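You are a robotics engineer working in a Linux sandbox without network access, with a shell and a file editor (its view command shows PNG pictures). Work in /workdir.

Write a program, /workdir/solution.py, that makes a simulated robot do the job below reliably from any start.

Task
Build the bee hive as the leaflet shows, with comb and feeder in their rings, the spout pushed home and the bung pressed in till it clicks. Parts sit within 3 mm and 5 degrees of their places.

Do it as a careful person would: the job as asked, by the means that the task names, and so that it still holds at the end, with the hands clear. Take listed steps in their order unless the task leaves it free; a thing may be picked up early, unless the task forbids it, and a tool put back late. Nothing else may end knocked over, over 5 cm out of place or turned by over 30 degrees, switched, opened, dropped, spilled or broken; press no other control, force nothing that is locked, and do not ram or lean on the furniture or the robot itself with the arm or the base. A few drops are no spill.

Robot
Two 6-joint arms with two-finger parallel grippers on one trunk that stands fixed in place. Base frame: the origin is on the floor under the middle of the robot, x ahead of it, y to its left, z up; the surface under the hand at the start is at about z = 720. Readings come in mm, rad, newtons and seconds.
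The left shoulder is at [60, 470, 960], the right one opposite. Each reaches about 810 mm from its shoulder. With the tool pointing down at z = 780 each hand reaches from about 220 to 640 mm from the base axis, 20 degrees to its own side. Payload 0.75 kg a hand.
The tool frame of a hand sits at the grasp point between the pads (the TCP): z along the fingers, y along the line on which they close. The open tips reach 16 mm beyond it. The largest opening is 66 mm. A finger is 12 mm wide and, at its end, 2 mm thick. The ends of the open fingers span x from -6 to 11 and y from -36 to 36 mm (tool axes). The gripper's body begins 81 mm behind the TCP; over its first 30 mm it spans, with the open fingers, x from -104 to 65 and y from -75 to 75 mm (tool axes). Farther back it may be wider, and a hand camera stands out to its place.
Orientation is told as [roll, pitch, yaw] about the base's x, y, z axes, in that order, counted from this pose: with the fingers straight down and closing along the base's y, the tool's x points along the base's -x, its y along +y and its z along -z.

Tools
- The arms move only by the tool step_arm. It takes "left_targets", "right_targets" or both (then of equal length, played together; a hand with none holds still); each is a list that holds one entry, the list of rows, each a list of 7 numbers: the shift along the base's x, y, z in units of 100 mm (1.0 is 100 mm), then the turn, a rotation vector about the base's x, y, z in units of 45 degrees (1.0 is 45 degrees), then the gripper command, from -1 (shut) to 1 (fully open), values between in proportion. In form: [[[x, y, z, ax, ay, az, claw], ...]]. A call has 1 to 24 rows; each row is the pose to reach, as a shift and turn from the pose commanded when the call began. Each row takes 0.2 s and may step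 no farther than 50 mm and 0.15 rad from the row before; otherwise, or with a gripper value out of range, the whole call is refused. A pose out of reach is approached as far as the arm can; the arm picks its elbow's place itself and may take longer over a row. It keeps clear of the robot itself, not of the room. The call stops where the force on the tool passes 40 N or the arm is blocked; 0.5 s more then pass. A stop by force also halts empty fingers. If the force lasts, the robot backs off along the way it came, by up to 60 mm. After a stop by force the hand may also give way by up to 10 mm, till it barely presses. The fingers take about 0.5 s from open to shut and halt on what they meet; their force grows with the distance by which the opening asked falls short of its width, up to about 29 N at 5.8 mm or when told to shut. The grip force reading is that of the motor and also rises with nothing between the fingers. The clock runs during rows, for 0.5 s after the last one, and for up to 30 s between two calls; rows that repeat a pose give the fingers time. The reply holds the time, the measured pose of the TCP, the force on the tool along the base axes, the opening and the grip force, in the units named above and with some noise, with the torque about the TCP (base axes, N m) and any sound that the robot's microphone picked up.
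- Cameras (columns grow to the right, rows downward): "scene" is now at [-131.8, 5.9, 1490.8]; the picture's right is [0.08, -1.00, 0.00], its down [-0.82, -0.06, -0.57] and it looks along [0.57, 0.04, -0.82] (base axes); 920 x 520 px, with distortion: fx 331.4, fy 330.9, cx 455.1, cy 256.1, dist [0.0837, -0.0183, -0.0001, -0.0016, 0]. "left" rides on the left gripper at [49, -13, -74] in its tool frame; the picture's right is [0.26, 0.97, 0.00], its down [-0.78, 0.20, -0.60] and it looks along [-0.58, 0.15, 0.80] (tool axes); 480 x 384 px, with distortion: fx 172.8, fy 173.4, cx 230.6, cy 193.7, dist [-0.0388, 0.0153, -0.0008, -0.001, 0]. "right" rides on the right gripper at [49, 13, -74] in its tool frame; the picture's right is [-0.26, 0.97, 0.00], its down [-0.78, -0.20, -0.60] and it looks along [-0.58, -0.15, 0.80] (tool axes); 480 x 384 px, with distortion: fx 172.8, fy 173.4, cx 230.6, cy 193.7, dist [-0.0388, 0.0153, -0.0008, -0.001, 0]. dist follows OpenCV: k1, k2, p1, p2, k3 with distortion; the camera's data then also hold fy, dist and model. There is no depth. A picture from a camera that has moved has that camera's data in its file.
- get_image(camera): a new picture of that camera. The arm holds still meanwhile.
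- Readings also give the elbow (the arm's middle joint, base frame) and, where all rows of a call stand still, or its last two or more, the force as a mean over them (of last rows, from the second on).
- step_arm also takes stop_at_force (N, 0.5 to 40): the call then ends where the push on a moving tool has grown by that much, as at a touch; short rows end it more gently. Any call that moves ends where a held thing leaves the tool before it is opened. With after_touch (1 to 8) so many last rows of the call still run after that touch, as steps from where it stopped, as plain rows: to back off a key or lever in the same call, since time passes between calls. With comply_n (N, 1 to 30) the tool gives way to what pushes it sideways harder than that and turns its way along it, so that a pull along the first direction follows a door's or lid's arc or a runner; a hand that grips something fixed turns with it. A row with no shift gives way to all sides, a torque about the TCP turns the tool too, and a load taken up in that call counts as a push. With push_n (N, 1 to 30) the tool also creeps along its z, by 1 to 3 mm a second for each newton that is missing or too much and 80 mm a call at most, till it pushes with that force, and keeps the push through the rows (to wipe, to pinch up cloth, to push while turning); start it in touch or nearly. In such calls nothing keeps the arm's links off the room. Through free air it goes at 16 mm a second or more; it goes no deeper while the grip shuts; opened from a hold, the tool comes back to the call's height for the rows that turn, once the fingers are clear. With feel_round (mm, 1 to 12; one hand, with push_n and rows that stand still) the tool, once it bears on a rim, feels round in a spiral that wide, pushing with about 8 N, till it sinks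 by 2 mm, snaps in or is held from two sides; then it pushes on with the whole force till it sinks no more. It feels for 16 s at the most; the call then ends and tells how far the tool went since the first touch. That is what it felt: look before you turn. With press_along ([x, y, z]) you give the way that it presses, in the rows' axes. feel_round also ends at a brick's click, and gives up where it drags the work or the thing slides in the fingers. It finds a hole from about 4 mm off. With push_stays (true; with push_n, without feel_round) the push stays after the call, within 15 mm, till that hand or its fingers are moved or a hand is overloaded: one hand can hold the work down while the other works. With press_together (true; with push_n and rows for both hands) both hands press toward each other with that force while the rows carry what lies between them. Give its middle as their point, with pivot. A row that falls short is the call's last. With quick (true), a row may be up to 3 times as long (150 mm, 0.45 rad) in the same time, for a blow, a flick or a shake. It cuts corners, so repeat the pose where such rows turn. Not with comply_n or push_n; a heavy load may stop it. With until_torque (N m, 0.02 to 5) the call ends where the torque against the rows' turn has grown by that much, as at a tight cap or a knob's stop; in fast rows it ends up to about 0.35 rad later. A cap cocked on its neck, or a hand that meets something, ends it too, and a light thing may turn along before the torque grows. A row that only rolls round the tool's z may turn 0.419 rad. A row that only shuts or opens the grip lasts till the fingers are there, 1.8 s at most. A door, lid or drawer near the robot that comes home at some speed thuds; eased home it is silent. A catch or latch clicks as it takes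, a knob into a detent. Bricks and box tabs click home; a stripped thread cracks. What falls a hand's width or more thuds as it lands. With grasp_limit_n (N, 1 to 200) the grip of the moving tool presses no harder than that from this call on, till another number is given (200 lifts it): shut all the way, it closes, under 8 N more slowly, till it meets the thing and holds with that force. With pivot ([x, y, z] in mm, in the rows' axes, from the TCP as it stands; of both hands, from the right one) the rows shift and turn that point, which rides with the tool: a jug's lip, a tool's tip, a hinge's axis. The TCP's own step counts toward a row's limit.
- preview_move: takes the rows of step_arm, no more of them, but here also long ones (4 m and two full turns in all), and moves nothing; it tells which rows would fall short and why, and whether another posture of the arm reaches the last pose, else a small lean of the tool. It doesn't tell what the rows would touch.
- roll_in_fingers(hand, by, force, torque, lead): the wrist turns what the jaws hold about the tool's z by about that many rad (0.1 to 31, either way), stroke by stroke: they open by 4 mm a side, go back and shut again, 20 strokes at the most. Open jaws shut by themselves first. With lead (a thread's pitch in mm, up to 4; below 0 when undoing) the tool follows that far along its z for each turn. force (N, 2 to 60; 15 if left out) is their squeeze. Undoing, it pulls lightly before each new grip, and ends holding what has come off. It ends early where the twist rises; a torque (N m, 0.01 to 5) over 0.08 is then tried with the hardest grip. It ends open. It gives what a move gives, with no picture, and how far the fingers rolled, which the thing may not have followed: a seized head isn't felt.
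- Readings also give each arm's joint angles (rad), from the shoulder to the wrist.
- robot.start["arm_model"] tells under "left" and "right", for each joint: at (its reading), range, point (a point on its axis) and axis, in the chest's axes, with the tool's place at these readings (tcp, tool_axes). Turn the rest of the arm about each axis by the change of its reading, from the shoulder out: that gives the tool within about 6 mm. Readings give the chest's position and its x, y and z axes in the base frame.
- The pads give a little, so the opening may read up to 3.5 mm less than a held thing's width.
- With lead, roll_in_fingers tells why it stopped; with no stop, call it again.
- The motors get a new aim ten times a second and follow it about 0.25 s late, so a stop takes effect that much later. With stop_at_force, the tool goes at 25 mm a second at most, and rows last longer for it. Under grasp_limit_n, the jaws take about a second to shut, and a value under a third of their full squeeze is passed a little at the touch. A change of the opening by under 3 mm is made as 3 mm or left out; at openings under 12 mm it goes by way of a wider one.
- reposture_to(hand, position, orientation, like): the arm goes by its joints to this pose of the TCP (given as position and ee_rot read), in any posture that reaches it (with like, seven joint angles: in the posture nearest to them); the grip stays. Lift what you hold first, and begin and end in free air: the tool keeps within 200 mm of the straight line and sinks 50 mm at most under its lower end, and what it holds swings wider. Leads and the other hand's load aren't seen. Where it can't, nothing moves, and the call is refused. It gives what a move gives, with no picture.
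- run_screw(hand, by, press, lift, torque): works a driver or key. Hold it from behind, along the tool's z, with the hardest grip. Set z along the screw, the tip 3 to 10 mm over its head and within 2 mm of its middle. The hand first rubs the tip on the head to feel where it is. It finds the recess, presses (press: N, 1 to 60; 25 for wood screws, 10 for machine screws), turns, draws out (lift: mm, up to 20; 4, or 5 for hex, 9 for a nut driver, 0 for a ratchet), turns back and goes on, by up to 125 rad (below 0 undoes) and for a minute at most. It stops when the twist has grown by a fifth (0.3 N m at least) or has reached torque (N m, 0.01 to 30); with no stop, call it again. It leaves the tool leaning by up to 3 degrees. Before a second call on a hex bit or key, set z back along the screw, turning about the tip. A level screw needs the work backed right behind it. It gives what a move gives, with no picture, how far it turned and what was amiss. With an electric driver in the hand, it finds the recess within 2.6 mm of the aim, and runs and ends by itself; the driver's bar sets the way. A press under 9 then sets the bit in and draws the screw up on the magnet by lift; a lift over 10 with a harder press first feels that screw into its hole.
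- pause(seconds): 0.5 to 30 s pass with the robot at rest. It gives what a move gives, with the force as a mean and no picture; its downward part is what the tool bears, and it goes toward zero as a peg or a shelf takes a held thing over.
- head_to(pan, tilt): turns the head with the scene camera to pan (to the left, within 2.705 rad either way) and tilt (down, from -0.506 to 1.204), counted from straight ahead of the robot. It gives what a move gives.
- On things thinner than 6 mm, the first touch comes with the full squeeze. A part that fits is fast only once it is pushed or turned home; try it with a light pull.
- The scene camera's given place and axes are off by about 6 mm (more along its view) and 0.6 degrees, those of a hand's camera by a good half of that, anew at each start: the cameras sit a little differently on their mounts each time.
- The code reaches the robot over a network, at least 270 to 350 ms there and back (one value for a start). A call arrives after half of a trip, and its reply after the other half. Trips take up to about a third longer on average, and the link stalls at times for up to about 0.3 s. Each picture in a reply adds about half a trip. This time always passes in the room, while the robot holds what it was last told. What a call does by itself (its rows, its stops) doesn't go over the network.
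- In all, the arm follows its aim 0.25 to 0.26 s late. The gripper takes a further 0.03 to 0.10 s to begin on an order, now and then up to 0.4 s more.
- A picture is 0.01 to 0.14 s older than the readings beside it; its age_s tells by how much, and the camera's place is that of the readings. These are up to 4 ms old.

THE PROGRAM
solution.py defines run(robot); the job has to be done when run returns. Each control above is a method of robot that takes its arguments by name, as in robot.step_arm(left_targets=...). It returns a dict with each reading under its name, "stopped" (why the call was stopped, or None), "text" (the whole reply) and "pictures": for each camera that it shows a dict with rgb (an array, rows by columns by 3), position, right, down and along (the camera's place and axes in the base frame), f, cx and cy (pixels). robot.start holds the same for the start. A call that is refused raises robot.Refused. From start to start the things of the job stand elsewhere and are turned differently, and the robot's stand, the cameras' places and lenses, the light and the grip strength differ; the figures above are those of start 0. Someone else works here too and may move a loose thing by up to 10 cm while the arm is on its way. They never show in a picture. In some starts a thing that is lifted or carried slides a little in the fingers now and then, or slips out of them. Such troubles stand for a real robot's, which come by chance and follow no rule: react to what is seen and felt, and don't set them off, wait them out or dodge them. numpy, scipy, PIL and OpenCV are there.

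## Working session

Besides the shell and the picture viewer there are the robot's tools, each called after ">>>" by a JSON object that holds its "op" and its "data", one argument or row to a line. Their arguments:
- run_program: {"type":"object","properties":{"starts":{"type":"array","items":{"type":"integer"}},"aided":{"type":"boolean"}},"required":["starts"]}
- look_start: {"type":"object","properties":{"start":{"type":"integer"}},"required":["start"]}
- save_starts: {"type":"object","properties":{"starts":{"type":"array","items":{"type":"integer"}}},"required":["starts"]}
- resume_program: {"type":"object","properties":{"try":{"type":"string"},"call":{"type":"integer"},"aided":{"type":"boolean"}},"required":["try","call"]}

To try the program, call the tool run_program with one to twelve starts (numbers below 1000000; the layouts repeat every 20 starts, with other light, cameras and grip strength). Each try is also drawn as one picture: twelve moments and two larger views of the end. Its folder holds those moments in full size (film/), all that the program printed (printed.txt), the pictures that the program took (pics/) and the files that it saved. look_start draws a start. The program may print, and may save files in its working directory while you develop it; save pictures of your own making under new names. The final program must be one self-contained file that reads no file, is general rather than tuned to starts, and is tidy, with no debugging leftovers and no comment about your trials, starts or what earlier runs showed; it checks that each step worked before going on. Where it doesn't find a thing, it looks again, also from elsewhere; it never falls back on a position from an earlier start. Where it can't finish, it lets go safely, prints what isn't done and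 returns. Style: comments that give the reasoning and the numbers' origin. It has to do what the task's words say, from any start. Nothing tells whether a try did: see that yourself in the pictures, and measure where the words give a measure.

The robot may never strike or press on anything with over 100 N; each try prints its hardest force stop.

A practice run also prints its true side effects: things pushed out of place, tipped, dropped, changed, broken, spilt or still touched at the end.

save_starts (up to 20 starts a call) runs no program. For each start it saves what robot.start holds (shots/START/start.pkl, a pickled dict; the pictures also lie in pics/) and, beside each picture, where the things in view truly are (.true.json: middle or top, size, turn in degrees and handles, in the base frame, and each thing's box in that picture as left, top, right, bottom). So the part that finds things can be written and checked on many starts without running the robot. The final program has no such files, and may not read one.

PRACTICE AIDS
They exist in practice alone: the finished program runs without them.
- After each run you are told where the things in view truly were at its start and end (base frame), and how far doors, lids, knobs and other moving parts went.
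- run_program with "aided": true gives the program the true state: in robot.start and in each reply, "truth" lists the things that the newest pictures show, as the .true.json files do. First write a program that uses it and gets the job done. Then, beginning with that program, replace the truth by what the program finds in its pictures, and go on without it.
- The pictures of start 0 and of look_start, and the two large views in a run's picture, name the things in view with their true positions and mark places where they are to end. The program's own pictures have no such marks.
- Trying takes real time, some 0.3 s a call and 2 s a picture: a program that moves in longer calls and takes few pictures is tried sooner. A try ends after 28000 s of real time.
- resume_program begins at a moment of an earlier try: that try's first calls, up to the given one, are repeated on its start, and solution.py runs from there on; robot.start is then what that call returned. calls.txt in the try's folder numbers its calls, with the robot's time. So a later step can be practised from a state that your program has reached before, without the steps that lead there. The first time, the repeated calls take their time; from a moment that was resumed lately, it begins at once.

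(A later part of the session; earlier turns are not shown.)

```bash
cd /workdir/dev; cat > t.py <<'EOF'
from ed import *
span('f_rig.py','''        loads = [load]
''','''        raise NoWay(f'no clear way for the {side} arm')''','''
        def way(vias, level, extra=0):
            up, down = (ascent(side, q, max(0, min(A[2, 3], B[2, 3]) + level - T[2, 3]) + extra, step)
                        for q, T in ((start, A), (goal, B)))
            if up is None or down is None:
                return None
            stops = [up[-1], *vias, down[-1]]
            across = [q for a, b in zip(stops, stops[1:]) for q in sweep(side, a, b, step)]
            needs = zip((across, up, down), (min(max(ends), level + min(ends)), *ends))
            if all(self.clearance(side, leg, obstacles, span, load) >= min(ROOM, room - 2) for leg, room in needs):
                return up[1:] + across + down[-2::-1]
            return None

        droops = load is not None and not SHAPES[self.held(side)].round
        for vias, level in itertools.product(([], [inverse(side, PARK[side])]), LEVELS):
            lowest = way(vias, level)
            if lowest:
                return (droops and way(vias, level, DROOP)) or lowest
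''')
EOF
python3 t.py; sed -n '/def route/,/def travel/p' ../src/f_rig.py; python3 r3.py | head -3; python3 r4.py | awk '{print $(NF-2)}' | sort | uniq -c
```

```text
    def route(self, side, goal, ignore=()):
        """The lowest way to a posture that keeps clear: up, across and down."""
        if goal is None:
            raise NoWay(f'the {side} arm does not reach so far')
        start, load, obstacles = self.world.joints(side), self.load(side), self.obstacles(side, ignore)
        span = self.world.opening[side] if self.held(side) else self.asked[side]
        A, B = forward(side, start), forward(side, goal)
        step = 30 if self.held(side) else 42
        ends = [self.clearance(side, [q], obstacles, span, load) for q in (start, goal)]
        if ends[1] < 2:
            raise NoWay(f'no room for the {side} hand there')

        def way(vias, level, extra=0):
            up, down = (ascent(side, q, max(0, min(A[2, 3], B[2, 3]) + level - T[2, 3]) + extra, step)
                        for q, T in ((start, A), (goal, B)))
            if up is None or down is None:
                return None
            stops = [up[-1], *vias, down[-1]]
            across = [q for a, b in zip(stops, stops[1:]) for q in sweep(side, a, b, step)]
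            needs = zip((across, up, down), (min(max(ends), level + min(ends)), *ends))
            if all(self.clearance(side, leg, obstacles, span, load) >= min(ROOM, room - 2) for leg, room in needs):
                return up[1:] + across + down[-2::-1]
            return None

        droops = load is not None and not SHAPES[self.held(side)].round
        for vias, level in itertools.product(([], [inverse(side, PARK[side])]), LEVELS):
            lowest = way(vias, level)
            if lowest:
                return (droops and way(vias, level, DROOP)) or lowest
        raise NoWay(f'no clear way for the {side} arm')

    def travel(self, side, goal, opening=None):
33
35
[ 0.33  0.56  1.96 -3.02  0.34  0.02] [ 598. -343.  790.] tilt 7
      3 (+0)
     49 (+20)
      7 (+21)
      1 (+26)
      1 (+4)
```

```bash
cd /workdir/dev; python3 -c "print([1][-2::-1],[1,2,3][-2::-1])"; time bash mock.sh | cut -c1-200; python3 mk.py 11 059_start436 10
```

```text
[] [2, 1]
0 cpu 27 sim 554 calls 200 pics 116 fee:l0 flo:l10 com:l0 blu:l10 spo:l10 spo:l10 back 0.92 blu:l10 gre:l0 yel:r30 yel:r30 fee:l10 lid:r30 bun:r30 lid:l20
1 cpu 32 sim 567 calls 209 pics 120 bun:r0 flo:r20 com:l20 blu:l0 spo:l10 spo:l10 back 0.92 blu:r10 gre:l20 yel:r10 yel:r0 fee:r40 fee:r10 lid:r10 bun:r10 lid:r20
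2 cpu 24 sim 498 calls 185 pics 112 flo:r10 com:l20 blu:l0 spo:l10 spo:l10 back 0.98 blu:r10 gre:l20 yel:r10 yel:r10 fee:r30 lid:r10 bun:r20 lid:r20
3 cpu 29 sim 535 calls 197 pics 116 bun:r0 flo:r20 com:l10 blu:l10 spo:l10 spo:l10 back 0.98 blu:r10 gre:l20 yel:r10 yel:r0 fee:r10 lid:r20 bun:r20 lid:r20
4 cpu 33 sim 544 calls 206 pics 120 fee:r0 bun:r0 flo:r0 com:l20 blu:l0 spo:l10 spo:l10 back 0.83 blu:r0 gre:l20 yel:r0 yel:r10 fee:r0 lid:r0 bun:r0 lid:r10
5 cpu 27 sim 525 calls 186 pics 113 flo:l10 com:l10 blu:l0 spo:l10 spo:l10 back 0.93 blu:l10 gre:l0 yel:r20 yel:r20 fee:r30 lid:r30 bun:r30 lid:l20
6 cpu 28 sim 528 calls 197 pics 116 bun:r0 flo:r20 com:l20 blu:l0 spo:l10 spo:l10 back 0.96 blu:r10 gre:l20 yel:r10 yel:r0 fee:r10 lid:r10 bun:r10 lid:r20
7 cpu 26 sim 525 calls 191 pics 114 flo:r20 flo:r10 com:l20 blu:l20 spo:l10 spo:l10 back 0.98 blu:r10 gre:l20 yel:r10 yel:r0 fee:r10 lid:r10 bun:r20 lid:r20
8 cpu 35 sim 567 calls 209 pics 120 bun:r0 flo:r10 com:l30 blu:l30 spo:l10 spo:l10 back 0.88 blu:r0 gre:l30 yel:r0 yel:r0 fee:r40 fee:r20 lid:r10 bun:r0 lid:r10
9 cpu 26 sim 562 calls 205 pics 118 fee:r0 flo:l40 flo:r10 com:l20 blu:l0 spo:l10 spo:l10 back 0.98 blu:l10 gre:l20 yel:r0 yel:r0 fee:r20 lid:r20 bun:r20 lid:r20
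10 cpu 30 sim 557 calls 206 pics 118 fee:r0 flo:r20 flo:r10 com:l20 blu:l0 spo:l10 spo:l10 back 0.98 blu:r10 gre:l0 yel:r10 yel:r10 fee:r10 lid:r10 bun:r20 lid:r20
11 cpu 24 sim 525 calls 195 pics 116 fee:r0 flo:r30 com:l20 blu:l20 spo:l10 spo:l10 back 0.98 blu:r10 gre:l20 yel:r10 yel:r0 fee:r10 lid:r20 bun:r40 lid:r20
12 cpu 24 sim 540 calls 199 pics 116 fee:r0 flo:r30 com:l40 blu:l30 spo:l10 spo:l10 back 0.89 blu:r0 gre:l30 yel:r0 yel:r0 fee:r0 lid:r0 bun:r10 lid:r10
13 cpu 29 sim 533 calls 196 pics 116 bun:r0 flo:r0 com:l40 blu:l40 spo:l10 spo:l15 back 0.81 blu:r0 gre:l40 yel:r0 yel:r0 fee:r0 lid:r0 bun:r0 lid:r0
14 cpu 32 sim 589 calls 217 pics 124 fee:l0 bun:l10 flo:l30 com:l10 blu:l0 spo:l10 spo:l10 back 1.12 blu:l10 gre:l20 yel:r30 yel:r30 fee:l20 lid:r0 lid:r40 bun:l20 lid:l30
15 cpu 27 sim 525 calls 194 pics 116 bun:r0 flo:r10 com:l20 blu:l0 spo:l10 spo:l10 back 0.98 blu:r10 gre:l20 yel:r10 yel:r10 fee:r10 lid:r10 bun:r10 lid:r20
16 cpu 28 sim 536 calls 194 pics 115 flo:l20 com:l0 blu:l0 spo:l10 spo:l10 back 1.12 blu:l10 gre:l0 yel:r30 yel:r30 fee:r30 lid:r50 bun:l30 lid:l10
17 cpu 30 sim 529 calls 196 pics 116 bun:r0 flo:r10 com:l30 blu:l30 spo:l10 spo:l10 back 0.90 blu:r0 gre:l30 yel:r0 yel:r10 fee:r30 lid:r0 bun:r0 lid:r10
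18 cpu 25 sim 541 calls 195 pics 112 flo:r0 com:l40 blu:l40 spo:l10 spo:l15 back 0.81 blu:r0 gre:r20 yel:r0 yel:r10 fee:r10 lid:r0 bun:r20 lid:r0
19 cpu 29 sim 585 calls 218 pics 122 fee:r0 bun:r30 flo:r30 flo:r10 com:l20 blu:l0 spo:l10 spo:l10 back 0.98 blu:r10 gre:l20 yel:r10 yel:r10 fee:r10 lid:r10 bun:r20 lid:r20
resume 059_start436 call 324
real	4m47.796s
user	9m17.164s
sys	0m0.236s
```

>>> {"op": "resume_program", "data": {
  "try": "059_start436",
  "call": 324,
  "aided": true
}}

```text
start 436: the program ran to its end; ended at 920 s after 78 calls; force stops 0; side effects: none; picture: runs/060_start436/film.png
truly, at the start (base frame, mm): hive floor middle [542.0, 76.0, 738.0], turned -97.0 degrees; wax comb middle [585.0, 377.0, 744.0], turned 110.0 degrees; blue brood frame middle [463.0, 426.0, 763.0], turned 6.0 degrees; entrance spout middle [382.0, 264.0, 739.0], turned -95.0 degrees; green riser frame middle [497.0, 267.0, 756.0], turned 84.0 degrees; yellow honey frame middle [563.0, -100.0, 753.0], turned 157.0 degrees; yellow honey frame middle [390.0, -316.0, 753.0], turned -94.0 degrees; orange feeder middle [415.0, -164.0, 742.0], turned 168.0 degrees; hive lid middle [589.0, -348.0, 742.0], turned -168.0 degrees; cork bung middle [306.0, -128.0, 734.0], turned -55.0 degrees; honey board middle [505.0, -175.0, 735.0], turned -92.0 degrees; brood board middle [475.0, 331.0, 735.0], turned -95.0 degrees
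truly, at the end (base frame, mm): hive floor middle [397.0, 86.0, 738.0], turned -132.0 degrees; blue brood frame middle [408.0, 76.0, 781.0], turned -132.0 degrees; entrance spout middle [357.0, 122.0, 768.0], turned -132.0 degrees; green riser frame middle [407.0, 76.0, 834.0], turned 48.0 degrees; yellow honey frame middle [407.0, 75.0, 876.0], turned -133.0 degrees; yellow honey frame middle [407.0, 74.0, 916.0], turned -133.0 degrees; hive lid middle [407.0, 74.0, 947.0], turned -133.0 degrees; cork bung middle [407.0, 74.0, 949.0], turned -17.0 degrees; corn mill crank middle [510.0, -629.0, 905.0], turned to -0.0 degrees (shut 0.0, open 360.0); brood board middle [475.0, 332.0, 735.0], turned -96.0 degrees
truly, parts that move: corn mill crank turns from 0 (shut) to 360 (open) degrees: -0 at the start, -0 to -0 on the way, -0 at the end
The hive is built.
real 377 s, cpu 14 s, calls 402 | [401]   miss bung [ 0.  -0.1  0.1] 0.35
```

```bash
cd /workdir; cp -r src src_042; cd dev; ./n.sh 060_start436 | head -60; cat ../runs/060_start436/printed.txt
```

```text
[324] === step 10 ('lid',) t=743 cpu=1
[326]   miss lid [-189.5 -419.7 -206.2] 36.64
[326] plan lid right 0.26 G [ 3. 49. 34.] z [ 0.  0. -1.] goal [ 590. -346.  726.]
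[326] plan lid right 3.67 G [-8. 49. 29.] z [ 0.77 -0.   -0.64] goal [407.  76. 932.]
[333] grip right (0, 200) 17.40 33.10
[344]   to_go lid [ 3.  -2.1  9.7]
[345]   to_go lid [-3.8  1.6  1.8]
[346]   to_go lid [-0.6  0.  -0.9]
[347]   miss lid [ 0.7 -0.4 -0.3] 0.63
[348] grip right (30.9,) 31.40 0.20
[351]   miss lid [ 0.7 -0.9 -0.3] 0.49
[355] === step 11 ('bung',) t=812 cpu=6
[357]   miss bung [ -98.8 -203.6 -217.3] 0.40
[357] plan bung right 0.00 G [ 2.  3. 30.] z [ 0.  0. -1.] goal [ 306. -128.  720.]
[357] plan bung left 0.76 G [-0.  1. 30.] z [ 0.09 -0.49 -0.87] goal [407.  76. 940.]
[367]   settle left False [ 0.9  0.3 -1.1]
[368] grip left (0, 200) 26.30 32.70
[372] SETBACK no clear way for the left arm
[382]   press left 5 [ 0.   1.7 -5.5] [-0.57, 0.75, 8.66]
[382]   to_go bung [0.4 0.3 5.3]
[383]   press left 11 [ 0.1  1.6 -6.4] [-1.57, 4.69, 16.8]
[384]   press left 0 [-0.9  0.1 -6. ] [0.52, 0.92, -1.23]
[385]   miss bung [0.7 0.4 4.6] 0.78
[386] grip left (39.8,) 40.10 0.10
[389]   to_go bung [ 0.1 -0.2  5. ]
[389] plan lid left 0.03 G [-0. -3. 54.] z [-0.03 -0.17 -0.98] goal [406.  75. 932.]
[392]   track left second yellow frame FAIL met 0.37 sc 0.02 sh 0.17 chi -1
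[392]   track left first yellow frame FAIL met 0.37 sc 0.02 sh 0.17 chi -1
[395]   press left 12 [-2.1  1.1 -2.2] [0.43, 0.91, 18.85]
[396] SOUND heard: snap
[396]   press left 15 [ 1.6  1.4 -5.4] [-1.77, -1.25, 21.28]
[397]   press left 18 [ 0.3  1.  -5.8] [0.27, 4.57, 25.75]
[398]   press left 0 [-0.1 -1.9 -5. ] [1.77, -1.03, 1.51]
[400] grip left (66.0,) 66.00 0.00
[401]   miss bung [ 0.  -0.1  0.1] 0.35
The hive is built.
real 377 s, cpu 14 s, calls 402 | [401]   miss bung [ 0.  -0.1  0.1] 0.35
```

View /workdir/runs/060_start436/film.png

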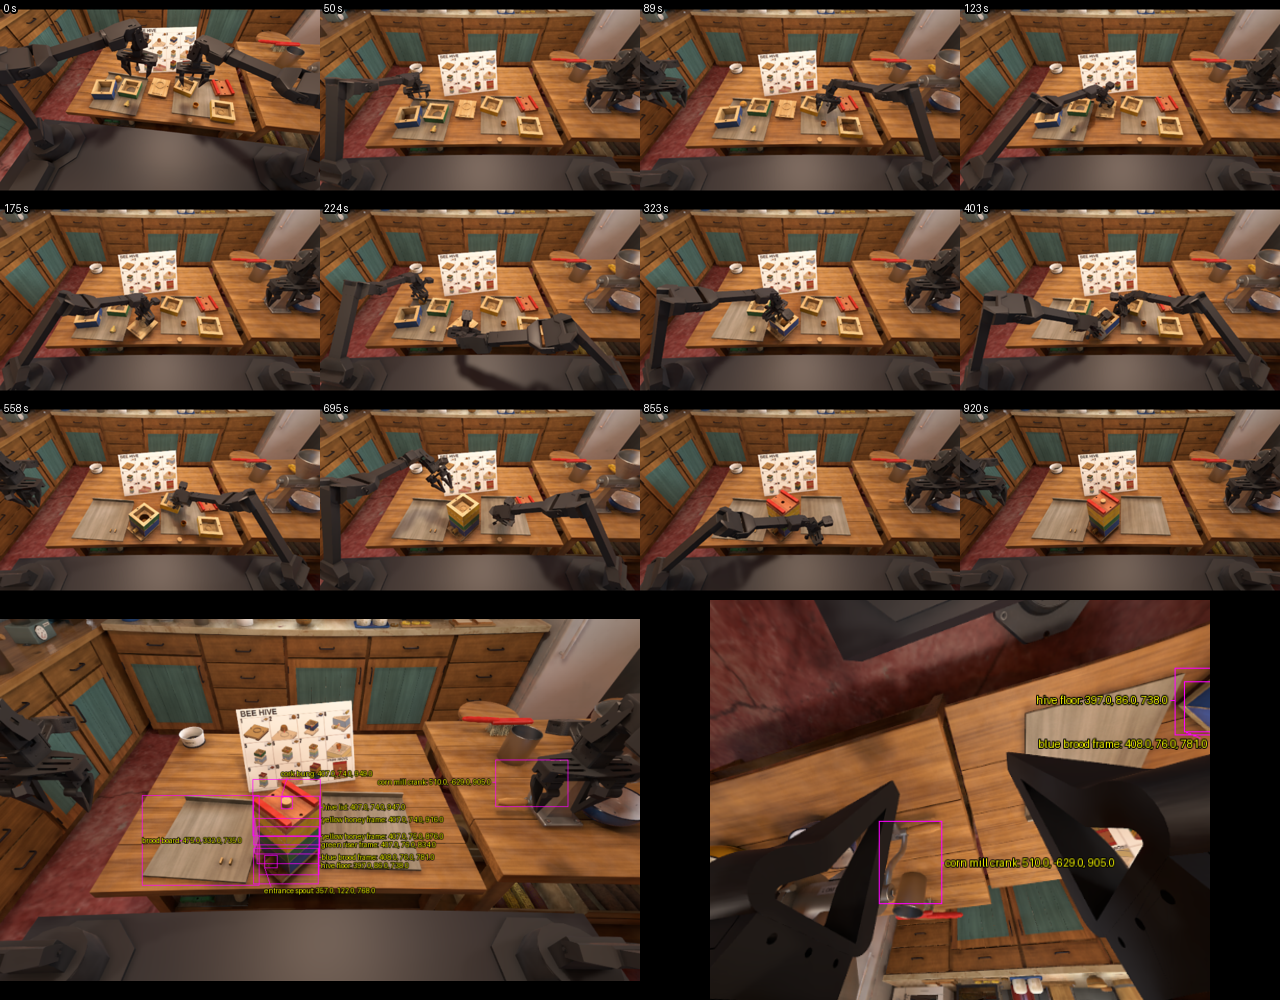

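```bash
cd /workdir/dev; python3 mk.py; awk 'length>120' ../src/*.py | head; python3 -c "import ast;ast.parse(open('/workdir/solution.py').read())"
```

```text
(no output)
```

>>> {"op": "run_program", "data": {
  "starts": [443,444,445,446,447,448,449,450,451,452,453,454],
  "aided": true
}}

```text
start 443: the program ran to its end; ended at 897 s after 409 calls; force stops 0; side effects: none; picture: runs/061_start443/film.png
truly, at the start (base frame, mm): hive floor middle [496.0, -38.0, 738.0], turned -20.0 degrees; wax comb middle [564.0, 322.0, 744.0], turned -179.0 degrees; blue brood frame middle [439.0, 357.0, 763.0], turned -118.0 degrees; entrance spout middle [399.0, 191.0, 739.0], turned -90.0 degrees; green riser frame middle [561.0, 186.0, 756.0], turned -90.0 degrees; yellow honey frame middle [567.0, -227.0, 753.0], turned -90.0 degrees; yellow honey frame middle [410.0, -326.0, 753.0], turned -96.0 degrees; orange feeder middle [499.0, -491.0, 734.0], turned -118.0 degrees; hive lid middle [565.0, -387.0, 744.0], turned -90.0 degrees; cork bung middle [375.0, -82.0, 734.0], turned 140.0 degrees; brood board middle [486.0, 266.0, 735.0], turned -90.0 degrees; honey board middle [491.0, -307.0, 735.0], turned -90.0 degrees
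truly, at the end (base frame, mm): hive floor middle [389.0, -7.0, 738.0], turned -147.0 degrees; blue brood frame middle [397.0, -19.0, 781.0], turned -147.0 degrees; entrance spout middle [360.0, 39.0, 768.0], turned -147.0 degrees; green riser frame middle [398.0, -18.0, 834.0], turned -147.0 degrees; yellow honey frame middle [397.0, -19.0, 916.0], turned -147.0 degrees; yellow honey frame middle [397.0, -19.0, 876.0], turned 33.0 degrees; hive lid middle [397.0, -20.0, 947.0], turned 33.0 degrees; cork bung middle [397.0, -20.0, 949.0], turned 84.0 degrees; corn mill crank middle [510.0, -729.0, 905.0], turned to -0.0 degrees (shut 0.0, open 360.0)
truly, parts that move: corn mill crank turns from 0 (shut) to 360 (open) degrees: -0 at the start, -0 to -0 on the way, -0 at the end
Setback: the spout is not seated
The hive is built.
real 1530 s, cpu 85 s, calls 409 | [408]   miss bung [ 0.1  0.1 -0.5] 0.13

start 444: the program ran to its end; ended at 859 s after 395 calls; force stops 0; side effects: none; picture: runs/061_start444/film.png
truly, at the start (base frame, mm): hive floor middle [413.0, -52.0, 738.0], turned 79.0 degrees; wax comb middle [574.0, 292.0, 744.0], turned -175.0 degrees; blue brood frame middle [395.0, 329.0, 763.0], turned 23.0 degrees; entrance spout middle [357.0, 177.0, 739.0], turned -95.0 degrees; green riser frame middle [477.0, 137.0, 756.0], turned -94.0 degrees; yellow honey frame middle [514.0, -255.0, 753.0], turned -173.0 degrees; yellow honey frame middle [356.0, -454.0, 753.0], turned -90.0 degrees; orange feeder middle [370.0, -172.0, 734.0], turned -176.0 degrees; hive lid middle [514.0, -455.0, 744.0], turned -90.0 degrees; cork bung middle [279.0, -101.0, 734.0], turned 81.0 degrees; brood board middle [451.0, 244.0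, 735.0], turned -95.0 degrees; honey board middle [440.0, -375.0, 735.0], turned -90.0 degrees
truly, at the end (base frame, mm): hive floor middle [357.0, -50.0, 738.0], turned -145.0 degrees; blue brood frame middle [366.0, -63.0, 781.0], turned -145.0 degrees; entrance spout middle [327.0, -7.0, 768.0], turned -145.0 degrees; green riser frame middle [366.0, -63.0, 834.0], turned -145.0 degrees; yellow honey frame middle [367.0, -62.0, 916.0], turned -145.0 degrees; yellow honey frame middle [366.0, -62.0, 876.0], turned 35.0 degrees; hive lid middle [367.0, -63.0, 947.0], turned 35.0 degrees; cork bung middle [367.0, -63.0, 949.0], turned 60.0 degrees; corn mill crank middle [460.0, -779.0, 905.0], turned to -0.0 degrees (shut 0.0, open 360.0); honey board middle [440.0, -375.0, 735.0], turned -90.0 degrees
truly, parts that move: corn mill crank turns from 0 (shut) to 360 (open) degrees: -0 at the start, -0 to -0 on the way, -0 at the end
The hive is built.
real 1494 s, cpu 89 s, calls 395 | [394]   miss bung [ 0.1  0.1 -0.5] 0.35

start 445: the program ran to its end; ended at 936 s after 416 calls; force stops 0; side effects: none; picture: runs/061_start445/film.png
truly, at the start (base frame, mm): hive floor middle [498.0, 43.0, 738.0], turned 75.0 degrees; wax comb middle [595.0, 417.0, 744.0], turned -156.0 degrees; blue brood frame middle [400.0, 468.0, 762.0], turned -135.0 degrees; entrance spout middle [401.0, 228.0, 739.0], turned -87.0 degrees; green riser frame middle [538.0, 264.0, 756.0], turned 149.0 degrees; yellow honey frame middle [527.0, -134.0, 753.0], turned 161.0 degrees; yellow honey frame middle [375.0, -378.0, 753.0], turned 118.0 degrees; orange feeder middle [352.0, -78.0, 742.0], turned 75.0 degrees; hive lid middle [563.0, -319.0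, 744.0], turned 75.0 degrees; cork bung middle [342.0, -177.0, 742.0], turned 103.0 degrees; honey board middle [493.0, -222.0, 735.0], turned -90.0 degrees; brood board middle [484.0, 308.0, 735.0], turned -87.0 degrees
truly, at the end (base frame, mm): hive floor middle [426.0, 59.0, 738.0], turned -132.0 degrees; blue brood frame middle [437.0, 48.0, 781.0], turned -131.0 degrees; entrance spout middle [385.0, 94.0, 768.0], turned -131.0 degrees; green riser frame middle [437.0, 48.0, 834.0], turned -131.0 degrees; yellow honey frame middle [436.0, 48.0, 876.0], turned -131.0 degrees; yellow honey frame middle [436.0, 48.0, 916.0], turned 49.0 degrees; hive lid middle [437.0, 48.0, 947.0], turned 49.0 degrees; cork bung middle [437.0, 48.0, 949.0], turned 4.0 degrees; corn mill crank middle [510.0, -629.0, 905.0], turned to -0.0 degrees (shut 0.0, open 360.0); brood board middle [484.0, 310.0, 735.0], turned -87.0 degrees
truly, parts that move: corn mill crank turns from 0 (shut) to 360 (open) degrees: -0 at the start, -0 to -0 on the way, -0 at the end
Setback: the hive is not where it was
The hive is built.
real 1578 s, cpu 93 s, calls 416 | [415]   miss bung [-0.   0.1 -0.7] 0.15

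start 446: the program ran to its end; ended at 1103 s after 476 calls; force stops 0; side effects: none; picture: runs/061_start446/film.png
truly, at the start (base frame, mm): hive floor middle [534.0, -65.0, 738.0], turned -77.0 degrees; wax comb middle [597.0, 294.0, 744.0], turned 86.0 degrees; blue brood frame middle [360.0, 377.0, 762.0], turned 7.0 degrees; entrance spout middle [410.0, 174.0, 739.0], turned -89.0 degrees; green riser frame middle [572.0, 172.0, 756.0], turned -89.0 degrees; yellow honey frame middle [558.0, -261.0, 753.0], turned -94.0 degrees; yellow honey frame middle [389.0, -394.0, 753.0], turned 80.0 degrees; orange feeder middle [346.0, -280.0, 742.0], turned -75.0 degrees; hive lid middle [549.0, -421.0, 744.0], turned -94.0 degrees; cork bung middle [386.0, -99.0, 734.0], turned -8.0 degrees; honey board middle [479.0, -336.0, 735.0], turned -94.0 degrees; brood board middle [496.0, 251.0, 735.0], turned -89.0 degrees; corn mill crank middle [510.0, -729.0, 905.0], turned to -0.0 degrees (shut 0.0, open 360.0); bee hive leaflet middle [788.0, -82.0, 853.0], turned -96.0 degrees
truly, at the end (base frame, mm): hive floor middle [403.0, -38.0, 738.0], turned -145.0 degrees; blue brood frame middle [412.0, -50.0, 781.0], turned -145.0 degrees; entrance spout middle [373.0, 7.0, 768.0], turned -145.0 degrees; green riser frame middle [412.0, -50.0, 834.0], turned -145.0 degrees; yellow honey frame middle [412.0, -50.0, 876.0], turned -145.0 degrees; yellow honey frame middle [412.0, -51.0, 916.0], turned -146.0 degrees; hive lid middle [411.0, -51.0, 947.0], turned 34.0 degrees; cork bung middle [411.0, -51.0, 949.0], turned 33.0 degrees; corn mill crank middle [510.0, -729.0, 905.0], turned to -0.0 degrees (shut 0.0, open 360.0); honey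 board middle [479.0, -336.0, 735.0], turned -94.0 degrees
truly, parts that move: corn mill crank turns from 0 (shut) to 360 (open) degrees: -0 at the start, -0 to -0 on the way, -0 at the end
Setback: the hive is not where it was
Setback: the right arm stopped in row 6 (right hand): the held thing left the tool; the commanded pose is now the measured one
Setback: the feeder is not where it was
The hive is built.
real 1719 s, cpu 121 s, calls 476 | [475]   miss bung [-0.   0.1 -0.1] 0.26

start 447: the program ran to its end; ended at 1036 s after 476 calls; force stops 0; side effects: none; picture: runs/061_start447/film.png
truly, at the start (base frame, mm): hive floor middle [507.0, -42.0, 738.0], turned 29.0 degrees; wax comb middle [603.0, 289.0, 744.0], turned 19.0 degrees; blue brood frame middle [395.0, 275.0, 763.0], turned -60.0 degrees; entrance spout middle [414.0, 150.0, 739.0], turned -87.0 degrees; green riser frame middle [576.0, 153.0, 756.0], turned -87.0 degrees; yellow honey frame middle [570.0, -235.0, 753.0], turned -90.0 degrees; yellow honey frame middle [412.0, -395.0, 753.0], turned -90.0 degrees; orange feeder middle [345.0, -194.0, 742.0], turned 92.0 degrees; hive lid middle [570.0, -395.0, 744.0], turned -90.0 degrees; cork bung middle [310.0, -392.0, 734.0], turned -150.0 degrees; honey board middle [495.0, -315.0, 735.0], turned -90.0 degrees; brood board middle [497.0, 230.0, 735.0], turned -87.0 degrees
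truly, at the end (base frame, mm): hive floor middle [408.0, -40.0, 738.0], turned -146.0 degrees; blue brood frame middle [417.0, -53.0, 781.0], turned -146.0 degrees; entrance spout middle [379.0, 4.0, 768.0], turned -146.0 degrees; green riser frame middle [417.0, -53.0, 834.0], turned -146.0 degrees; yellow honey frame middle [417.0, -54.0, 916.0], turned -146.0 degrees; yellow honey frame middle [417.0, -54.0, 876.0], turned 34.0 degrees; hive lid middle [418.0, -54.0, 947.0], turned 34.0 degrees; cork bung middle [418.0, -54.0, 949.0], turned 12.0 degrees; corn mill crank middle [510.0, -729.0, 905.0], turned to -0.0 degrees (shut 0.0, open 360.0); honey board middle [495.0, -315.0, 735.0], turned -90.0 degrees
truly, parts that move: corn mill crank turns from 0 (shut) to 360 (open) degrees: -0 at the start, -0 to -0 on the way, -0 at the end
Setback: the first yellow frame slips from the fingers
Setback: the right arm stopped in row 9 (right hand): the held thing left the tool; the commanded pose is now the measured one
Setback: the second yellow frame has slid in the fingers
Setback: the right arm stopped in row 8 (right hand): the held thing left the tool; the commanded pose is now the measured one
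The hive is built.
real 1648 s, cpu 100 s, calls 476 | [475]   miss bung [ 0.1  0.  -0.7] 0.26

start 448: the program ran to its end; ended at 1040 s after 450 calls; force stops 0; side effects: none; picture: runs/061_start448/film.png
truly, at the start (base frame, mm): hive floor middle [511.0, -92.0, 738.0], turned 154.0 degrees; wax comb middle [570.0, 260.0, 744.0], turned -120.0 degrees; blue brood frame middle [396.0, 309.0, 763.0], turned 171.0 degrees; entrance spout middle [390.0, 149.0, 739.0], turned -99.0 degrees; green riser frame middle [553.0, 141.0, 756.0], turned 161.0 degrees; yellow honey frame middle [571.0, -332.0, 753.0], turned -88.0 degrees; yellow honey frame middle [419.0, -498.0, 753.0], turned -88.0 degrees; orange feeder middle [677.0, -165.0, 734.0], turned 82.0 degrees; hive lid middle [586.0, -553.0, 744.0], turned 3.0 degrees; cork bung middle [329.0, -109.0, 734.0], turned -179.0 degrees; honey board middle [499.0, -415.0, 735.0], turned -88.0 degrees; brood board middle [488.0, 211.0, 735.0], turned -99.0 degrees
truly, at the end (base frame, mm): hive floor middle [403.0, -89.0, 738.0], turned -145.0 degrees; blue brood frame middle [411.0, -102.0, 781.0], turned -145.0 degrees; entrance spout middle [371.0, -46.0, 768.0], turned -145.0 degrees; green riser frame middle [410.0, -101.0, 834.0], turned -145.0 degrees; yellow honey frame middle [410.0, -101.0, 916.0], turned -145.0 degrees; yellow honey frame middle [410.0, -101.0, 876.0], turned 35.0 degrees; hive lid middle [410.0, -100.0, 947.0], turned 35.0 degrees; cork bung middle [410.0, -101.0, 949.0], turned 34.0 degrees; corn mill crank middle [510.0, -779.0, 905.0], turned to -0.0 degrees (shut 0.0, open 360.0); honey board middle [499.0, -415.0, 735.0], turned -88.0 degrees
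truly, parts that move: corn mill crank turns from 0 (shut) to 360 (open) degrees: -0 at the start, -0 to -0 on the way, -0 at the end; mailer left inner wall turns from 90 (shut) to 0 (open) degrees: 0 at the start, 0 to 0 on the way, 0 at the end; mailer right inner wall turns from 90 (shut) to 0 (open) degrees: 0 at the start, 0 to 0 on the way, 0 at the end
Setback: the bung has slid in the fingers
Setback: the right arm stopped in row 9 (right hand): the held thing left the tool; the commanded pose is now the measured one
The hive is built.
real 1722 s, cpu 129 s, calls 450 | [449]   miss bung [-0.1 -0.1 -0.6] 0.19

start 449: the program ran to its end; ended at 803 s after 375 calls; force stops 0; side effects: none; picture: runs/061_start449/film.png
truly, at the start (base frame, mm): hive floor middle [552.0, -5.0, 738.0], turned -58.0 degrees; wax comb middle [597.0, 346.0, 744.0], turned -91.0 degrees; blue brood frame middle [425.0, 335.0, 763.0], turned -69.0 degrees; entrance spout middle [433.0, 192.0, 739.0], turned -91.0 degrees; green riser frame middle [595.0, 186.0, 756.0], turned -91.0 degrees; yellow honey frame middle [581.0, -223.0, 753.0], turned -93.0 degrees; yellow honey frame middle [381.0, -393.0, 753.0], turned -159.0 degrees; orange feeder middle [347.0, -87.0, 734.0], turned 172.0 degrees; hive lid middle [563.0, -396.0, 744.0], turned 84.0 degrees; cork bung middle [491.0, -156.0, 742.0], turned 168.0 degrees; honey board middle [502.0, -299.0, 735.0], turned -93.0 degrees; brood board middle [521.0, 267.0, 735.0], turned -91.0 degrees
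truly, at the end (base frame, mm): hive floor middle [423.0, -11.0, 738.0], turned -144.0 degrees; blue brood frame middle [431.0, -24.0, 781.0], turned -144.0 degrees; entrance spout middle [391.0, 32.0, 768.0], turned -144.0 degrees; green riser frame middle [431.0, -23.0, 834.0], turned -144.0 degrees; yellow honey frame middle [431.0, -23.0, 916.0], turned -144.0 degrees; yellow honey frame middle [431.0, -23.0, 876.0], turned 36.0 degrees; hive lid middle [432.0, -23.0, 947.0], turned 36.0 degrees; cork bung middle [432.0, -23.0, 949.0], turned 117.0 degrees; corn mill crank middle [510.0, -729.0, 905.0], turned to -0.0 degrees (shut 0.0, open 360.0)
truly, parts that move: corn mill crank turns from 0 (shut) to 360 (open) degrees: -0 at the start, -0 to -0 on the way, -0 at the end
The hive is built.
real 1369 s, cpu 78 s, calls 375 | [374]   miss bung [-0.  -0.  -0.4] 0.09

start 450: the program ran to its end; ended at 886 s after 408 calls; force stops 0; side effects: none; picture: runs/061_start450/film.png
truly, at the start (base frame, mm): hive floor middle [489.0, -2.0, 738.0], turned 86.0 degrees; wax comb middle [579.0, 328.0, 744.0], turned 156.0 degrees; blue brood frame middle [411.0, 319.0, 763.0], turned 11.0 degrees; entrance spout middle [400.0, 193.0, 739.0], turned -90.0 degrees; green riser frame middle [523.0, 153.0, 756.0], turned -180.0 degrees; yellow honey frame middle [565.0, -234.0, 753.0], turned -88.0 degrees; yellow honey frame middle [379.0, -440.0, 753.0], turned 86.0 degrees; orange feeder middle [326.0, -67.0, 734.0], turned -73.0 degrees; hive lid middle [570.0, -394.0, 744.0], turned -88.0 degrees; cork bung middle [382.0, -187.0, 742.0], turned 116.0 degrees; honey board middle [492.0, -316.0, 735.0], turned -88.0 degrees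; brood board middle [487.0, 269.0, 735.0], turned -90.0 degrees; corn mill crank middle [510.0, -729.0, 905.0], turned to -0.0 degrees (shut 0.0, open 360.0)
truly, at the end (base frame, mm): hive floor middle [408.0, -11.0, 738.0], turned -144.0 degrees; blue brood frame middle [416.0, -23.0, 781.0], turned -144.0 degrees; entrance spout middle [377.0, 33.0, 768.0], turned -144.0 degrees; green riser frame middle [416.0, -23.0, 834.0], turned -144.0 degrees; yellow honey frame middle [416.0, -23.0, 876.0], turned 36.0 degrees; yellow honey frame middle [415.0, -22.0, 916.0], turned -144.0 degrees; hive lid middle [415.0, -22.0, 947.0], turned 36.0 degrees; cork bung middle [415.0, -22.0, 949.0], turned 75.0 degrees; corn mill crank middle [510.0, -729.0, 905.0], turned to -0.0 degrees (shut 0.0, open 360.0); honey board middle [492.0, -316.0, 735.0], turned -88.0 degrees
truly, parts that move: corn mill crank turns from 0 (shut) to 360 (open) degrees: -0 at the start, -0 to -0 on the way, -0 at the end
The hive is built.
real 1577 s, cpu 95 s, calls 408 | [407]   miss bung [ 0.   0.1 -0.2] 0.08

start 451: the program ran to its end; ended at 863 s after 412 calls; force stops 0; side effects: none; picture: runs/061_start451/film.png
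truly, at the start (base frame, mm): hive floor middle [549.0, -8.0, 738.0], turned 87.0 degrees; wax comb middle [591.0, 303.0, 744.0], turned 57.0 degrees; blue brood frame middle [536.0, 427.0, 761.0], turned -85.0 degrees; entrance spout middle [422.0, 162.0, 739.0], turned -85.0 degrees; green riser frame middle [584.0, 171.0, 756.0], turned -85.0 degrees; yellow honey frame middle [506.0, -248.0, 753.0], turned 179.0 degrees; yellow honey frame middle [413.0, -402.0, 753.0], turned -88.0 degrees; orange feeder middle [417.0, -86.0, 734.0], turned 120.0 degrees; hive lid middle [572.0, -489.0, 742.0], turned -10.0 degrees; cork bung middle [636.0, -128.0, 734.0], turned 94.0 degrees; brood board middle [502.0, 244.0, 735.0], turned -85.0 degrees; honey board middle [494.0, -320.0, 735.0], turned -88.0 degrees
truly, at the end (base frame, mm): hive floor middle [403.0, -27.0, 738.0], turned -146.0 degrees; blue brood frame middle [411.0, -39.0, 781.0], turned -146.0 degrees; entrance spout middle [373.0, 18.0, 768.0], turned -146.0 degrees; green riser frame middle [411.0, -39.0, 834.0], turned -146.0 degrees; yellow honey frame middle [410.0, -39.0, 916.0], turned -146.0 degrees; yellow honey frame middle [411.0, -39.0, 876.0], turned 34.0 degrees; hive lid middle [411.0, -40.0, 947.0], turned 34.0 degrees; cork bung middle [411.0, -40.0, 949.0], turned 91.0 degrees; corn mill crank middle [510.0, -729.0, 905.0], turned to -0.0 degrees (shut 0.0, open 360.0); honey board middle [494.0, -320.0, 735.0], turned -88.0 degrees
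truly, parts that move: corn mill crank turns from 0 (shut) to 360 (open) degrees: -0 at the start, -0 to -0 on the way, -0 at the end
The hive is built.
real 1497 s, cpu 83 s, calls 412 | [411]   miss bung [ 0.   0.1 -0.4] 0.15

start 452: the program ran to its end; ended at 979 s after 422 calls; force stops 0; side effects: none; picture: runs/061_start452/film.png
truly, at the start (base frame, mm): hive floor middle [553.0, -52.0, 738.0], turned -80.0 degrees; wax comb middle [628.0, 258.0, 744.0], turned 99.0 degrees; blue brood frame middle [412.0, 363.0, 762.0], turned 93.0 degrees; entrance spout middle [425.0, 120.0, 739.0], turned -91.0 degrees; green riser frame middle [587.0, 113.0, 756.0], turned -91.0 degrees; yellow honey frame middle [402.0, -293.0, 753.0], turned 161.0 degrees; yellow honey frame middle [398.0, -559.0, 753.0], turned 87.0 degrees; orange feeder middle [366.0, -121.0, 734.0], turned 28.0 degrees; hive lid middle [563.0, -482.0, 744.0], turned -90.0 degrees; cork bung middle [565.0, -191.0, 734.0], turned -162.0 degrees; honey board middle [487.0, -403.0, 735.0], turned -90.0 degrees; brood board middle [513.0, 194.0, 735.0], turned -91.0 degrees
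truly, at the end (base frame, mm): hive floor middle [415.0, -96.0, 738.0], turned -149.0 degrees; blue brood frame middle [423.0, -109.0, 781.0], turned -149.0 degrees; entrance spout middle [387.0, -50.0, 768.0], turned -150.0 degrees; green riser frame middle [423.0, -108.0, 834.0], turned -148.0 degrees; yellow honey frame middle [423.0, -108.0, 876.0], turned -148.0 degrees; yellow honey frame middle [424.0, -107.0, 916.0], turned -149.0 degrees; hive lid middle [424.0, -107.0, 947.0], turned 31.0 degrees; cork bung middle [424.0, -107.0, 949.0], turned 11.0 degrees; corn mill crank middle [510.0, -779.0, 905.0], turned to -0.0 degrees (shut 0.0, open 360.0); honey board middle [487.0, -403.0, 735.0], turned -90.0 degrees
truly, parts that move: corn mill crank turns from 0 (shut) to 360 (open) degrees: -0 at the start, -0 to -0 on the way, -0 at the end
The hive is built.
real 1745 s, cpu 98 s, calls 422 | [421]   miss bung [ 0.   0.  -0.5] 0.18

start 453: the program ran to its end; ended at 887 s after 405 calls; force stops 0; side effects: none; picture: runs/061_start453/film.png
truly, at the start (base frame, mm): hive floor middle [413.0, -176.0, 738.0], turned 90.0 degrees; wax comb middle [523.0, 247.0, 744.0], turned -92.0 degrees; blue brood frame middle [341.0, 245.0, 763.0], turned -70.0 degrees; entrance spout middle [364.0, 49.0, 739.0], turned -88.0 degrees; green riser frame middle [526.0, 50.0, 756.0], turned -88.0 degrees; yellow honey frame middle [494.0, -349.0, 753.0], turned -84.0 degrees; yellow honey frame middle [351.0, -580.0, 753.0], turned 119.0 degrees; orange feeder middle [389.0, -382.0, 742.0], turned -119.0 degrees; hive lid middle [511.0, -508.0, 744.0], turned -84.0 degrees; cork bung middle [297.0, -143.0, 734.0], turned 76.0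 degrees; brood board middle [449.0, 127.0, 735.0], turned -88.0 degrees; honey board middle [428.0, -436.0, 735.0], turned -84.0 degrees
truly, at the end (base frame, mm): hive floor middle [350.0, -143.0, 738.0], turned -150.0 degrees; blue brood frame middle [357.0, -156.0, 781.0], turned -150.0 degrees; entrance spout middle [323.0, -97.0, 768.0], turned -150.0 degrees; green riser frame middle [357.0, -157.0, 834.0], turned -150.0 degrees; yellow honey frame middle [358.0, -157.0, 916.0], turned 30.0 degrees; yellow honey frame middle [358.0, -157.0, 876.0], turned -150.0 degrees; hive lid middle [357.0, -157.0, 947.0], turned 30.0 degrees; cork bung middle [357.0, -157.0, 949.0], turned 76.0 degrees; honey board middle [428.0, -436.0, 735.0], turned -84.0 degrees; corn mill crank middle [460.0, -829.0, 905.0], turned to -0.0 degrees (shut 0.0, open 360.0)
truly, parts that move: corn mill crank turns from 0 (shut) to 360 (open) degrees: -0 at the start, -0 to -0 on the way, -0 at the end
Setback: the comb is not where it was
The hive is built.
real 1419 s, cpu 88 s, calls 405 | [404]   miss bung [-0.1  0.1 -0.4] 0.21

start 454: the program ran to its end; ended at 887 s after 411 calls; force stops 0; side effects: none; picture: runs/061_start454/film.png
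truly, at the start (base frame, mm): hive floor middle [511.0, 11.0, 738.0], turned 142.0 degrees; wax comb middle [615.0, 410.0, 744.0], turned -91.0 degrees; blue brood frame middle [491.0, 430.0, 763.0], turned 74.0 degrees; entrance spout middle [450.0, 258.0, 739.0], turned -91.0 degrees; green riser frame middle [605.0, 220.0, 756.0], turned 85.0 degrees; yellow honey frame middle [492.0, -217.0, 753.0], turned -36.0 degrees; yellow honey frame middle [431.0, -408.0, 753.0], turned -139.0 degrees; orange feeder middle [373.0, 30.0, 734.0], turned 90.0 degrees; hive lid middle [625.0, -426.0, 743.0], turned 11.0 degrees; cork bung middle [374.0, 86.0, 734.0], turned 54.0 degrees; honey board middle [545.0, -265.0, 735.0], turned -90.0 degrees; brood board middle [539.0, 332.0, 735.0], turned -91.0 degrees
truly, at the end (base frame, mm): hive floor middle [457.0, 40.0, 738.0], turned -143.0 degrees; blue brood frame middle [466.0, 28.0, 781.0], turned -143.0 degrees; entrance spout middle [425.0, 82.0, 768.0], turned -143.0 degrees; green riser frame middle [467.0, 28.0, 834.0], turned 37.0 degrees; yellow honey frame middle [466.0, 27.0, 916.0], turned 37.0 degrees; yellow honey frame middle [466.0, 27.0, 876.0], turned 37.0 degrees; hive lid middle [465.0, 27.0, 947.0], turned 37.0 degrees; cork bung middle [465.0, 27.0, 949.0], turned 96.0 degrees; corn mill crank middle [560.0, -679.0, 905.0], turned to -0.0 degrees (shut 0.0, open 360.0)
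truly, parts that move: corn mill crank turns from 0 (shut) to 360 (open) degrees: -0 at the start, -0 to -0 on the way, -0 at the end
The hive is built.
real 1435 s, cpu 92 s, calls 411 | [410]   miss bung [ 0.1 -0.  -0.2] 0.11
```

```bash
cd /workdir/dev; for r in 445 446 443; do echo == $r; grep -B14 -A3 "SETBACK the hive is not\|SETBACK the spout is not" ../runs/061_start$r/notes.txt | grep -v "track scene" | cut -c1-170; done; cat m12.py | head -40
```

```text
== 445
[290]   track left first yellow frame FAIL met 0.15 sc 0.01 sh 0.30 chi -1 r [0. 0. 0.] [0. 0. 0.]
[290]   track left green frame FAIL met 0.15 sc 0.01 sh 0.36 chi -1 r [0. 0. 0.] [0. 0. 0.]
[291]   track left second yellow frame FAIL met 0.16 sc 0.07 sh 0.89 chi -1 r [0. 0. 0.] [0. 0. 0.]
[291]   track left first yellow frame FAIL met 0.14 sc 0.01 sh 0.30 chi -1 r [0. 0. 0.] [0. 0. 0.]
[291]   track left green frame FAIL met 0.14 sc 0.01 sh 0.35 chi -1 r [0. 0. 0.] [0. 0. 0.]
[291]   track left second yellow frame FAIL met 0.17 sc 0.11 sh 0.79 chi -1 r [0. 0. 0.] [0. 0. 0.]
[291]   track left first yellow frame FAIL met 0.23 sc 0.08 sh 0.30 chi -1 r [0. 0. 0.] [0. 0. 0.]
[291]   track left green frame FAIL met 0.19 sc 0.09 sh 0.40 chi -1 r [0. 0. 0.] [0. 0. 0.]
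[291]   track left second yellow frame FAIL met 0.24 sc 0.29 sh 0.87 chi -1 r [0. 0. 0.] [0. 0. 0.]
[291]   track left first yellow frame FAIL met 0.21 sc 0.13 sh 0.38 chi -1 r [0. 0. 0.] [0. 0. 0.]
[291]   track left green frame FAIL met 0.29 sc 0.13 sh 0.23 chi -1 r [0. 0. 0.] [0. 0. 0.]
[291]   track left second yellow frame FAIL met 0.31 sc 0.51 sh 0.88 chi -1 r [0. 0. 0.] [0. 0. 0.]
[291]   track left first yellow frame FAIL met 0.27 sc 0.31 sh 0.59 chi -1 r [0. 0. 0.] [0. 0. 0.]
[291]   track left green frame FAIL met 0.34 sc 0.25 sh 0.36 chi -1 r [0. 0. 0.] [0. 0. 0.]
[291] SETBACK the hive is not where it was
[297]   track right feeder ok met 0.73 sc 0.22 sh 0.78 chi 0 r [-0.1  0.1 -0.3] [-1.1 -0.8 -1.1]
[300] grip right (43.9,) 44.20 0.00
[303]   search scene bung [(0.34, [343.0, -175.0, 724.0], 1), (0.33, [345.0, -176.0, 724.0], 1)]
== 446
[108] plan blue frame left 0.33 G [54.  0. 50.] z [ 0.    0.34 -0.94] goal [413. -44. 746.]
[111]   track left blue frame ok met 0.56 sc 0.59 sh 0.82 chi 0 r [-0.2  0.1  0.3] [ 0.1 -0.1  0. ]
[114]   settle left True [ 0.7 -0.4 -0.1]
[118]   settle left False [ 0.4  0.5 -0.3]
[119] grip left (0, 200) 17.40 32.70
[121]   track left blue frame ok met 0.57 sc 0.41 sh 0.49 chi 0 r [ 0.7 -0.5 -0.4] [-0.  -0.6  0.1]
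[123]   track right floor ok met 0.41 sc 0.67 sh 0.90 chi 0 r [ 0.3 -0.1  0.1] [-0.2 -0.2  0. ]
[126]   track left floor ok met 0.68 sc 0.04 sh 0.25 chi 9 r [ 1.3 -2.  -0.4] [ 0.2  1.3 -0.1]
[126]   track left blue frame ok met 0.49 sc 0.21 sh 0.49 chi 0 r [ 0.  -0.1  0.1] [-0.  -0.  -0.1]
[127]   track right floor FAIL met 0.29 sc 0.26 sh 0.52 chi -1 r [0. 0. 0.] [0. 0. 0.]
[128]   track right floor FAIL met 0.31 sc 0.26 sh 0.53 chi -1 r [0. 0. 0.] [0. 0. 0.]
[128]   track right floor FAIL met 0.31 sc 0.26 sh 0.53 chi -1 r [0. 0. 0.] [0. 0. 0.]
[128]   track right floor FAIL met 0.31 sc 0.26 sh 0.53 chi -1 r [0. 0. 0.] [0. 0. 0.]
[128]   track right floor FAIL met 0.31 sc 0.26 sh 0.53 chi -1 r [0. 0. 0.] [0. 0. 0.]
[128] SETBACK the hive is not where it was
[134]   track left blue frame ok met 0.58 sc 0.41 sh 0.49 chi 0 r [ 0.1  0.  -0.1] [ 0. -0.  0.]
[137] grip left (30.9,) 30.60 0.10
[140] === step 4 ('blue frame',) t=329 cpu=36
== 443
[172]   track right floor ok met 0.57 sc 0.05 sh 0.40 chi 1 r [-1.4 -0.1 -1.4] [-0.3  0.4  0.1]
[172]   track right spout ok met 0.48 sc 0.24 sh 0.83 chi 1 r [0.7 0.1 0.4] [ 0.7 -1.2 -0. ]
[172]   to_go spout [-0.5 -0.2  5.8]
[172] plan blue frame left 0.17 G [ -4. -72.  30.] z [ 0.17 -0.   -0.98] goal [406. -17. 746.]
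[176]   track left blue frame ok met 0.76 sc 0.71 sh 0.43 chi 16 r [-0.3 -2.5 -1.4] [-1.4  0.6 -0. ]
[176]   track left floor ok met 0.62 sc 0.08 sh 0.26 chi 3 r [-1.2  0.8 -0.1] [0.2 0.  0.3]
[177]   settle left True [ 0.4 -1.2 -0.2]
[181] grip left (0,) 45.10 32.80
[183] grip left (0,) 45.10 32.60
[184] grip left (57.1,) 57.10 0.00
[186]   track left blue frame ok met 0.74 sc 0.76 sh 0.57 chi 1 r [0.2 0.3 0.5] [0.3 0.2 0.1]
[186]   track left floor ok met 0.64 sc 0.15 sh 0.28 chi 3 r [-0.9  0.6 -0.4] [-0.2 -0.2  0. ]
[186]   track left spout ok met 0.63 sc 0.37 sh 0.79 chi 10 r [-0.6 -0.5  3.3] [-0.   4.6 -0.3]
[186]   miss spout [ 0.  -0.1  2.9] 1.27
[186] SETBACK the spout is not seated
[188]   search scene feeder [(0.32, [506.0, -488.0, 724.0], 1), (0.32, [504.0, -490.0, 724.0], 1)]
[188] === step 5 ('spout',) t=422 cpu=43
[190]   track left blue frame ok met 0.67 sc 0.69 sh 0.84 chi 1 r [-0.6  0.8  0.5] [0.3 0.2 0.1]
"""m12.py: the feeder's pose in the top frame, from the pictures alone"""
from lib import *
def load(f,cast=None):
    d=json.load(open(f[:-4]+'.json')); cam=os.path.basename(f)[4:-4]
    p=Picture(cam,dict(d,rgb=cv2.imread(f)[:,:,::-1])); p.prepare(cast); return p
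FAR=Solids([(shift(0,0,-900),[box(0,1,0,1,0,1)])])
def fit(f,F):
    cam=os.path.basename(f)[4:-4]; c=load(sorted(glob.glob(os.path.dirname(f)+f'/*_{cam}.png'))[0]).cast
    p=load(f,c); s=Sight(p,HONEY_FRAME,FAR); T=inv(p.told)@F
    doubt=spread(5,3,inv(T))+spread(2,1)
    fits=[s.fit(U,4*doubt) for U in [T]+s.hunt(T,doubt,30)]
    T=max(fits,key=lambda r:r[3]); met=T[3]; T=T[0]
    s=Sight(p,SHAPES['feeder'],Solids([(T,HONEY_FRAME.solids)])); S=T@shift(0,0,5)
    d=spread(2.5,(7,7,.1)); r=max((s.fit(U,d) for U in [S]+s.hunt(S,d,5)),key=lambda r:r[3])
    x=twist(inv(S)@r[0]); return r[1],r[1]@x+r[2],met,r[3],x
def measure(d,files,centre,yaw):
    F=shift(*centre,891)@turn(Z,yaw); I=np.linalg.inv(spread(5,(15,15,.1))); b=np.zeros(6); out=[]
    for f in files:
        i,v,m,m2,x=fit(f,F); I=I+i; b=b+v; out.append(f'{os.path.basename(f)[:-4]} {m:.2f}/{m2:.2f}')
    x=np.linalg.solve(I,b); mid=x[:3]+np.cross(x[3:],14*Z)
    print(d[-3:],'middle off',mid.round(1),'tilt %.1f'%(norm(x[3:5])/DEG),out)
if __name__=='__main__':
  tops={419:((417,-42),-145,402),420:((410,50),-142,550),421:((399,-46),-149,427),422:((411,-28),-144,None),423:((412,-24),-144,376),424:((371,-66),-145,None),425:((398,37),27,398),427:((420,-45),36,None),428:((410,-106),-144,398),429:((421,-24),-143,None),430:((402,-20),-146,386)}
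  for st,(c,yaw,n) in tops.items():
    d=f'/workdir/runs/057_start{st}'; fs=sorted(glob.glob(d+'/pics/*.png')); num=lambda f:int(os.path.basename(f)[:3])
    n=n or [num(f) for f in fs if 'scene' in f][-2]
    measure(d,[f for f in fs if num(f)<n][-2:],c,yaw)
    if st==425:
        for k in (331,337,343,348,352): measure(d,[f for f in fs if num(f)<=k][-2:],c,yaw)
```

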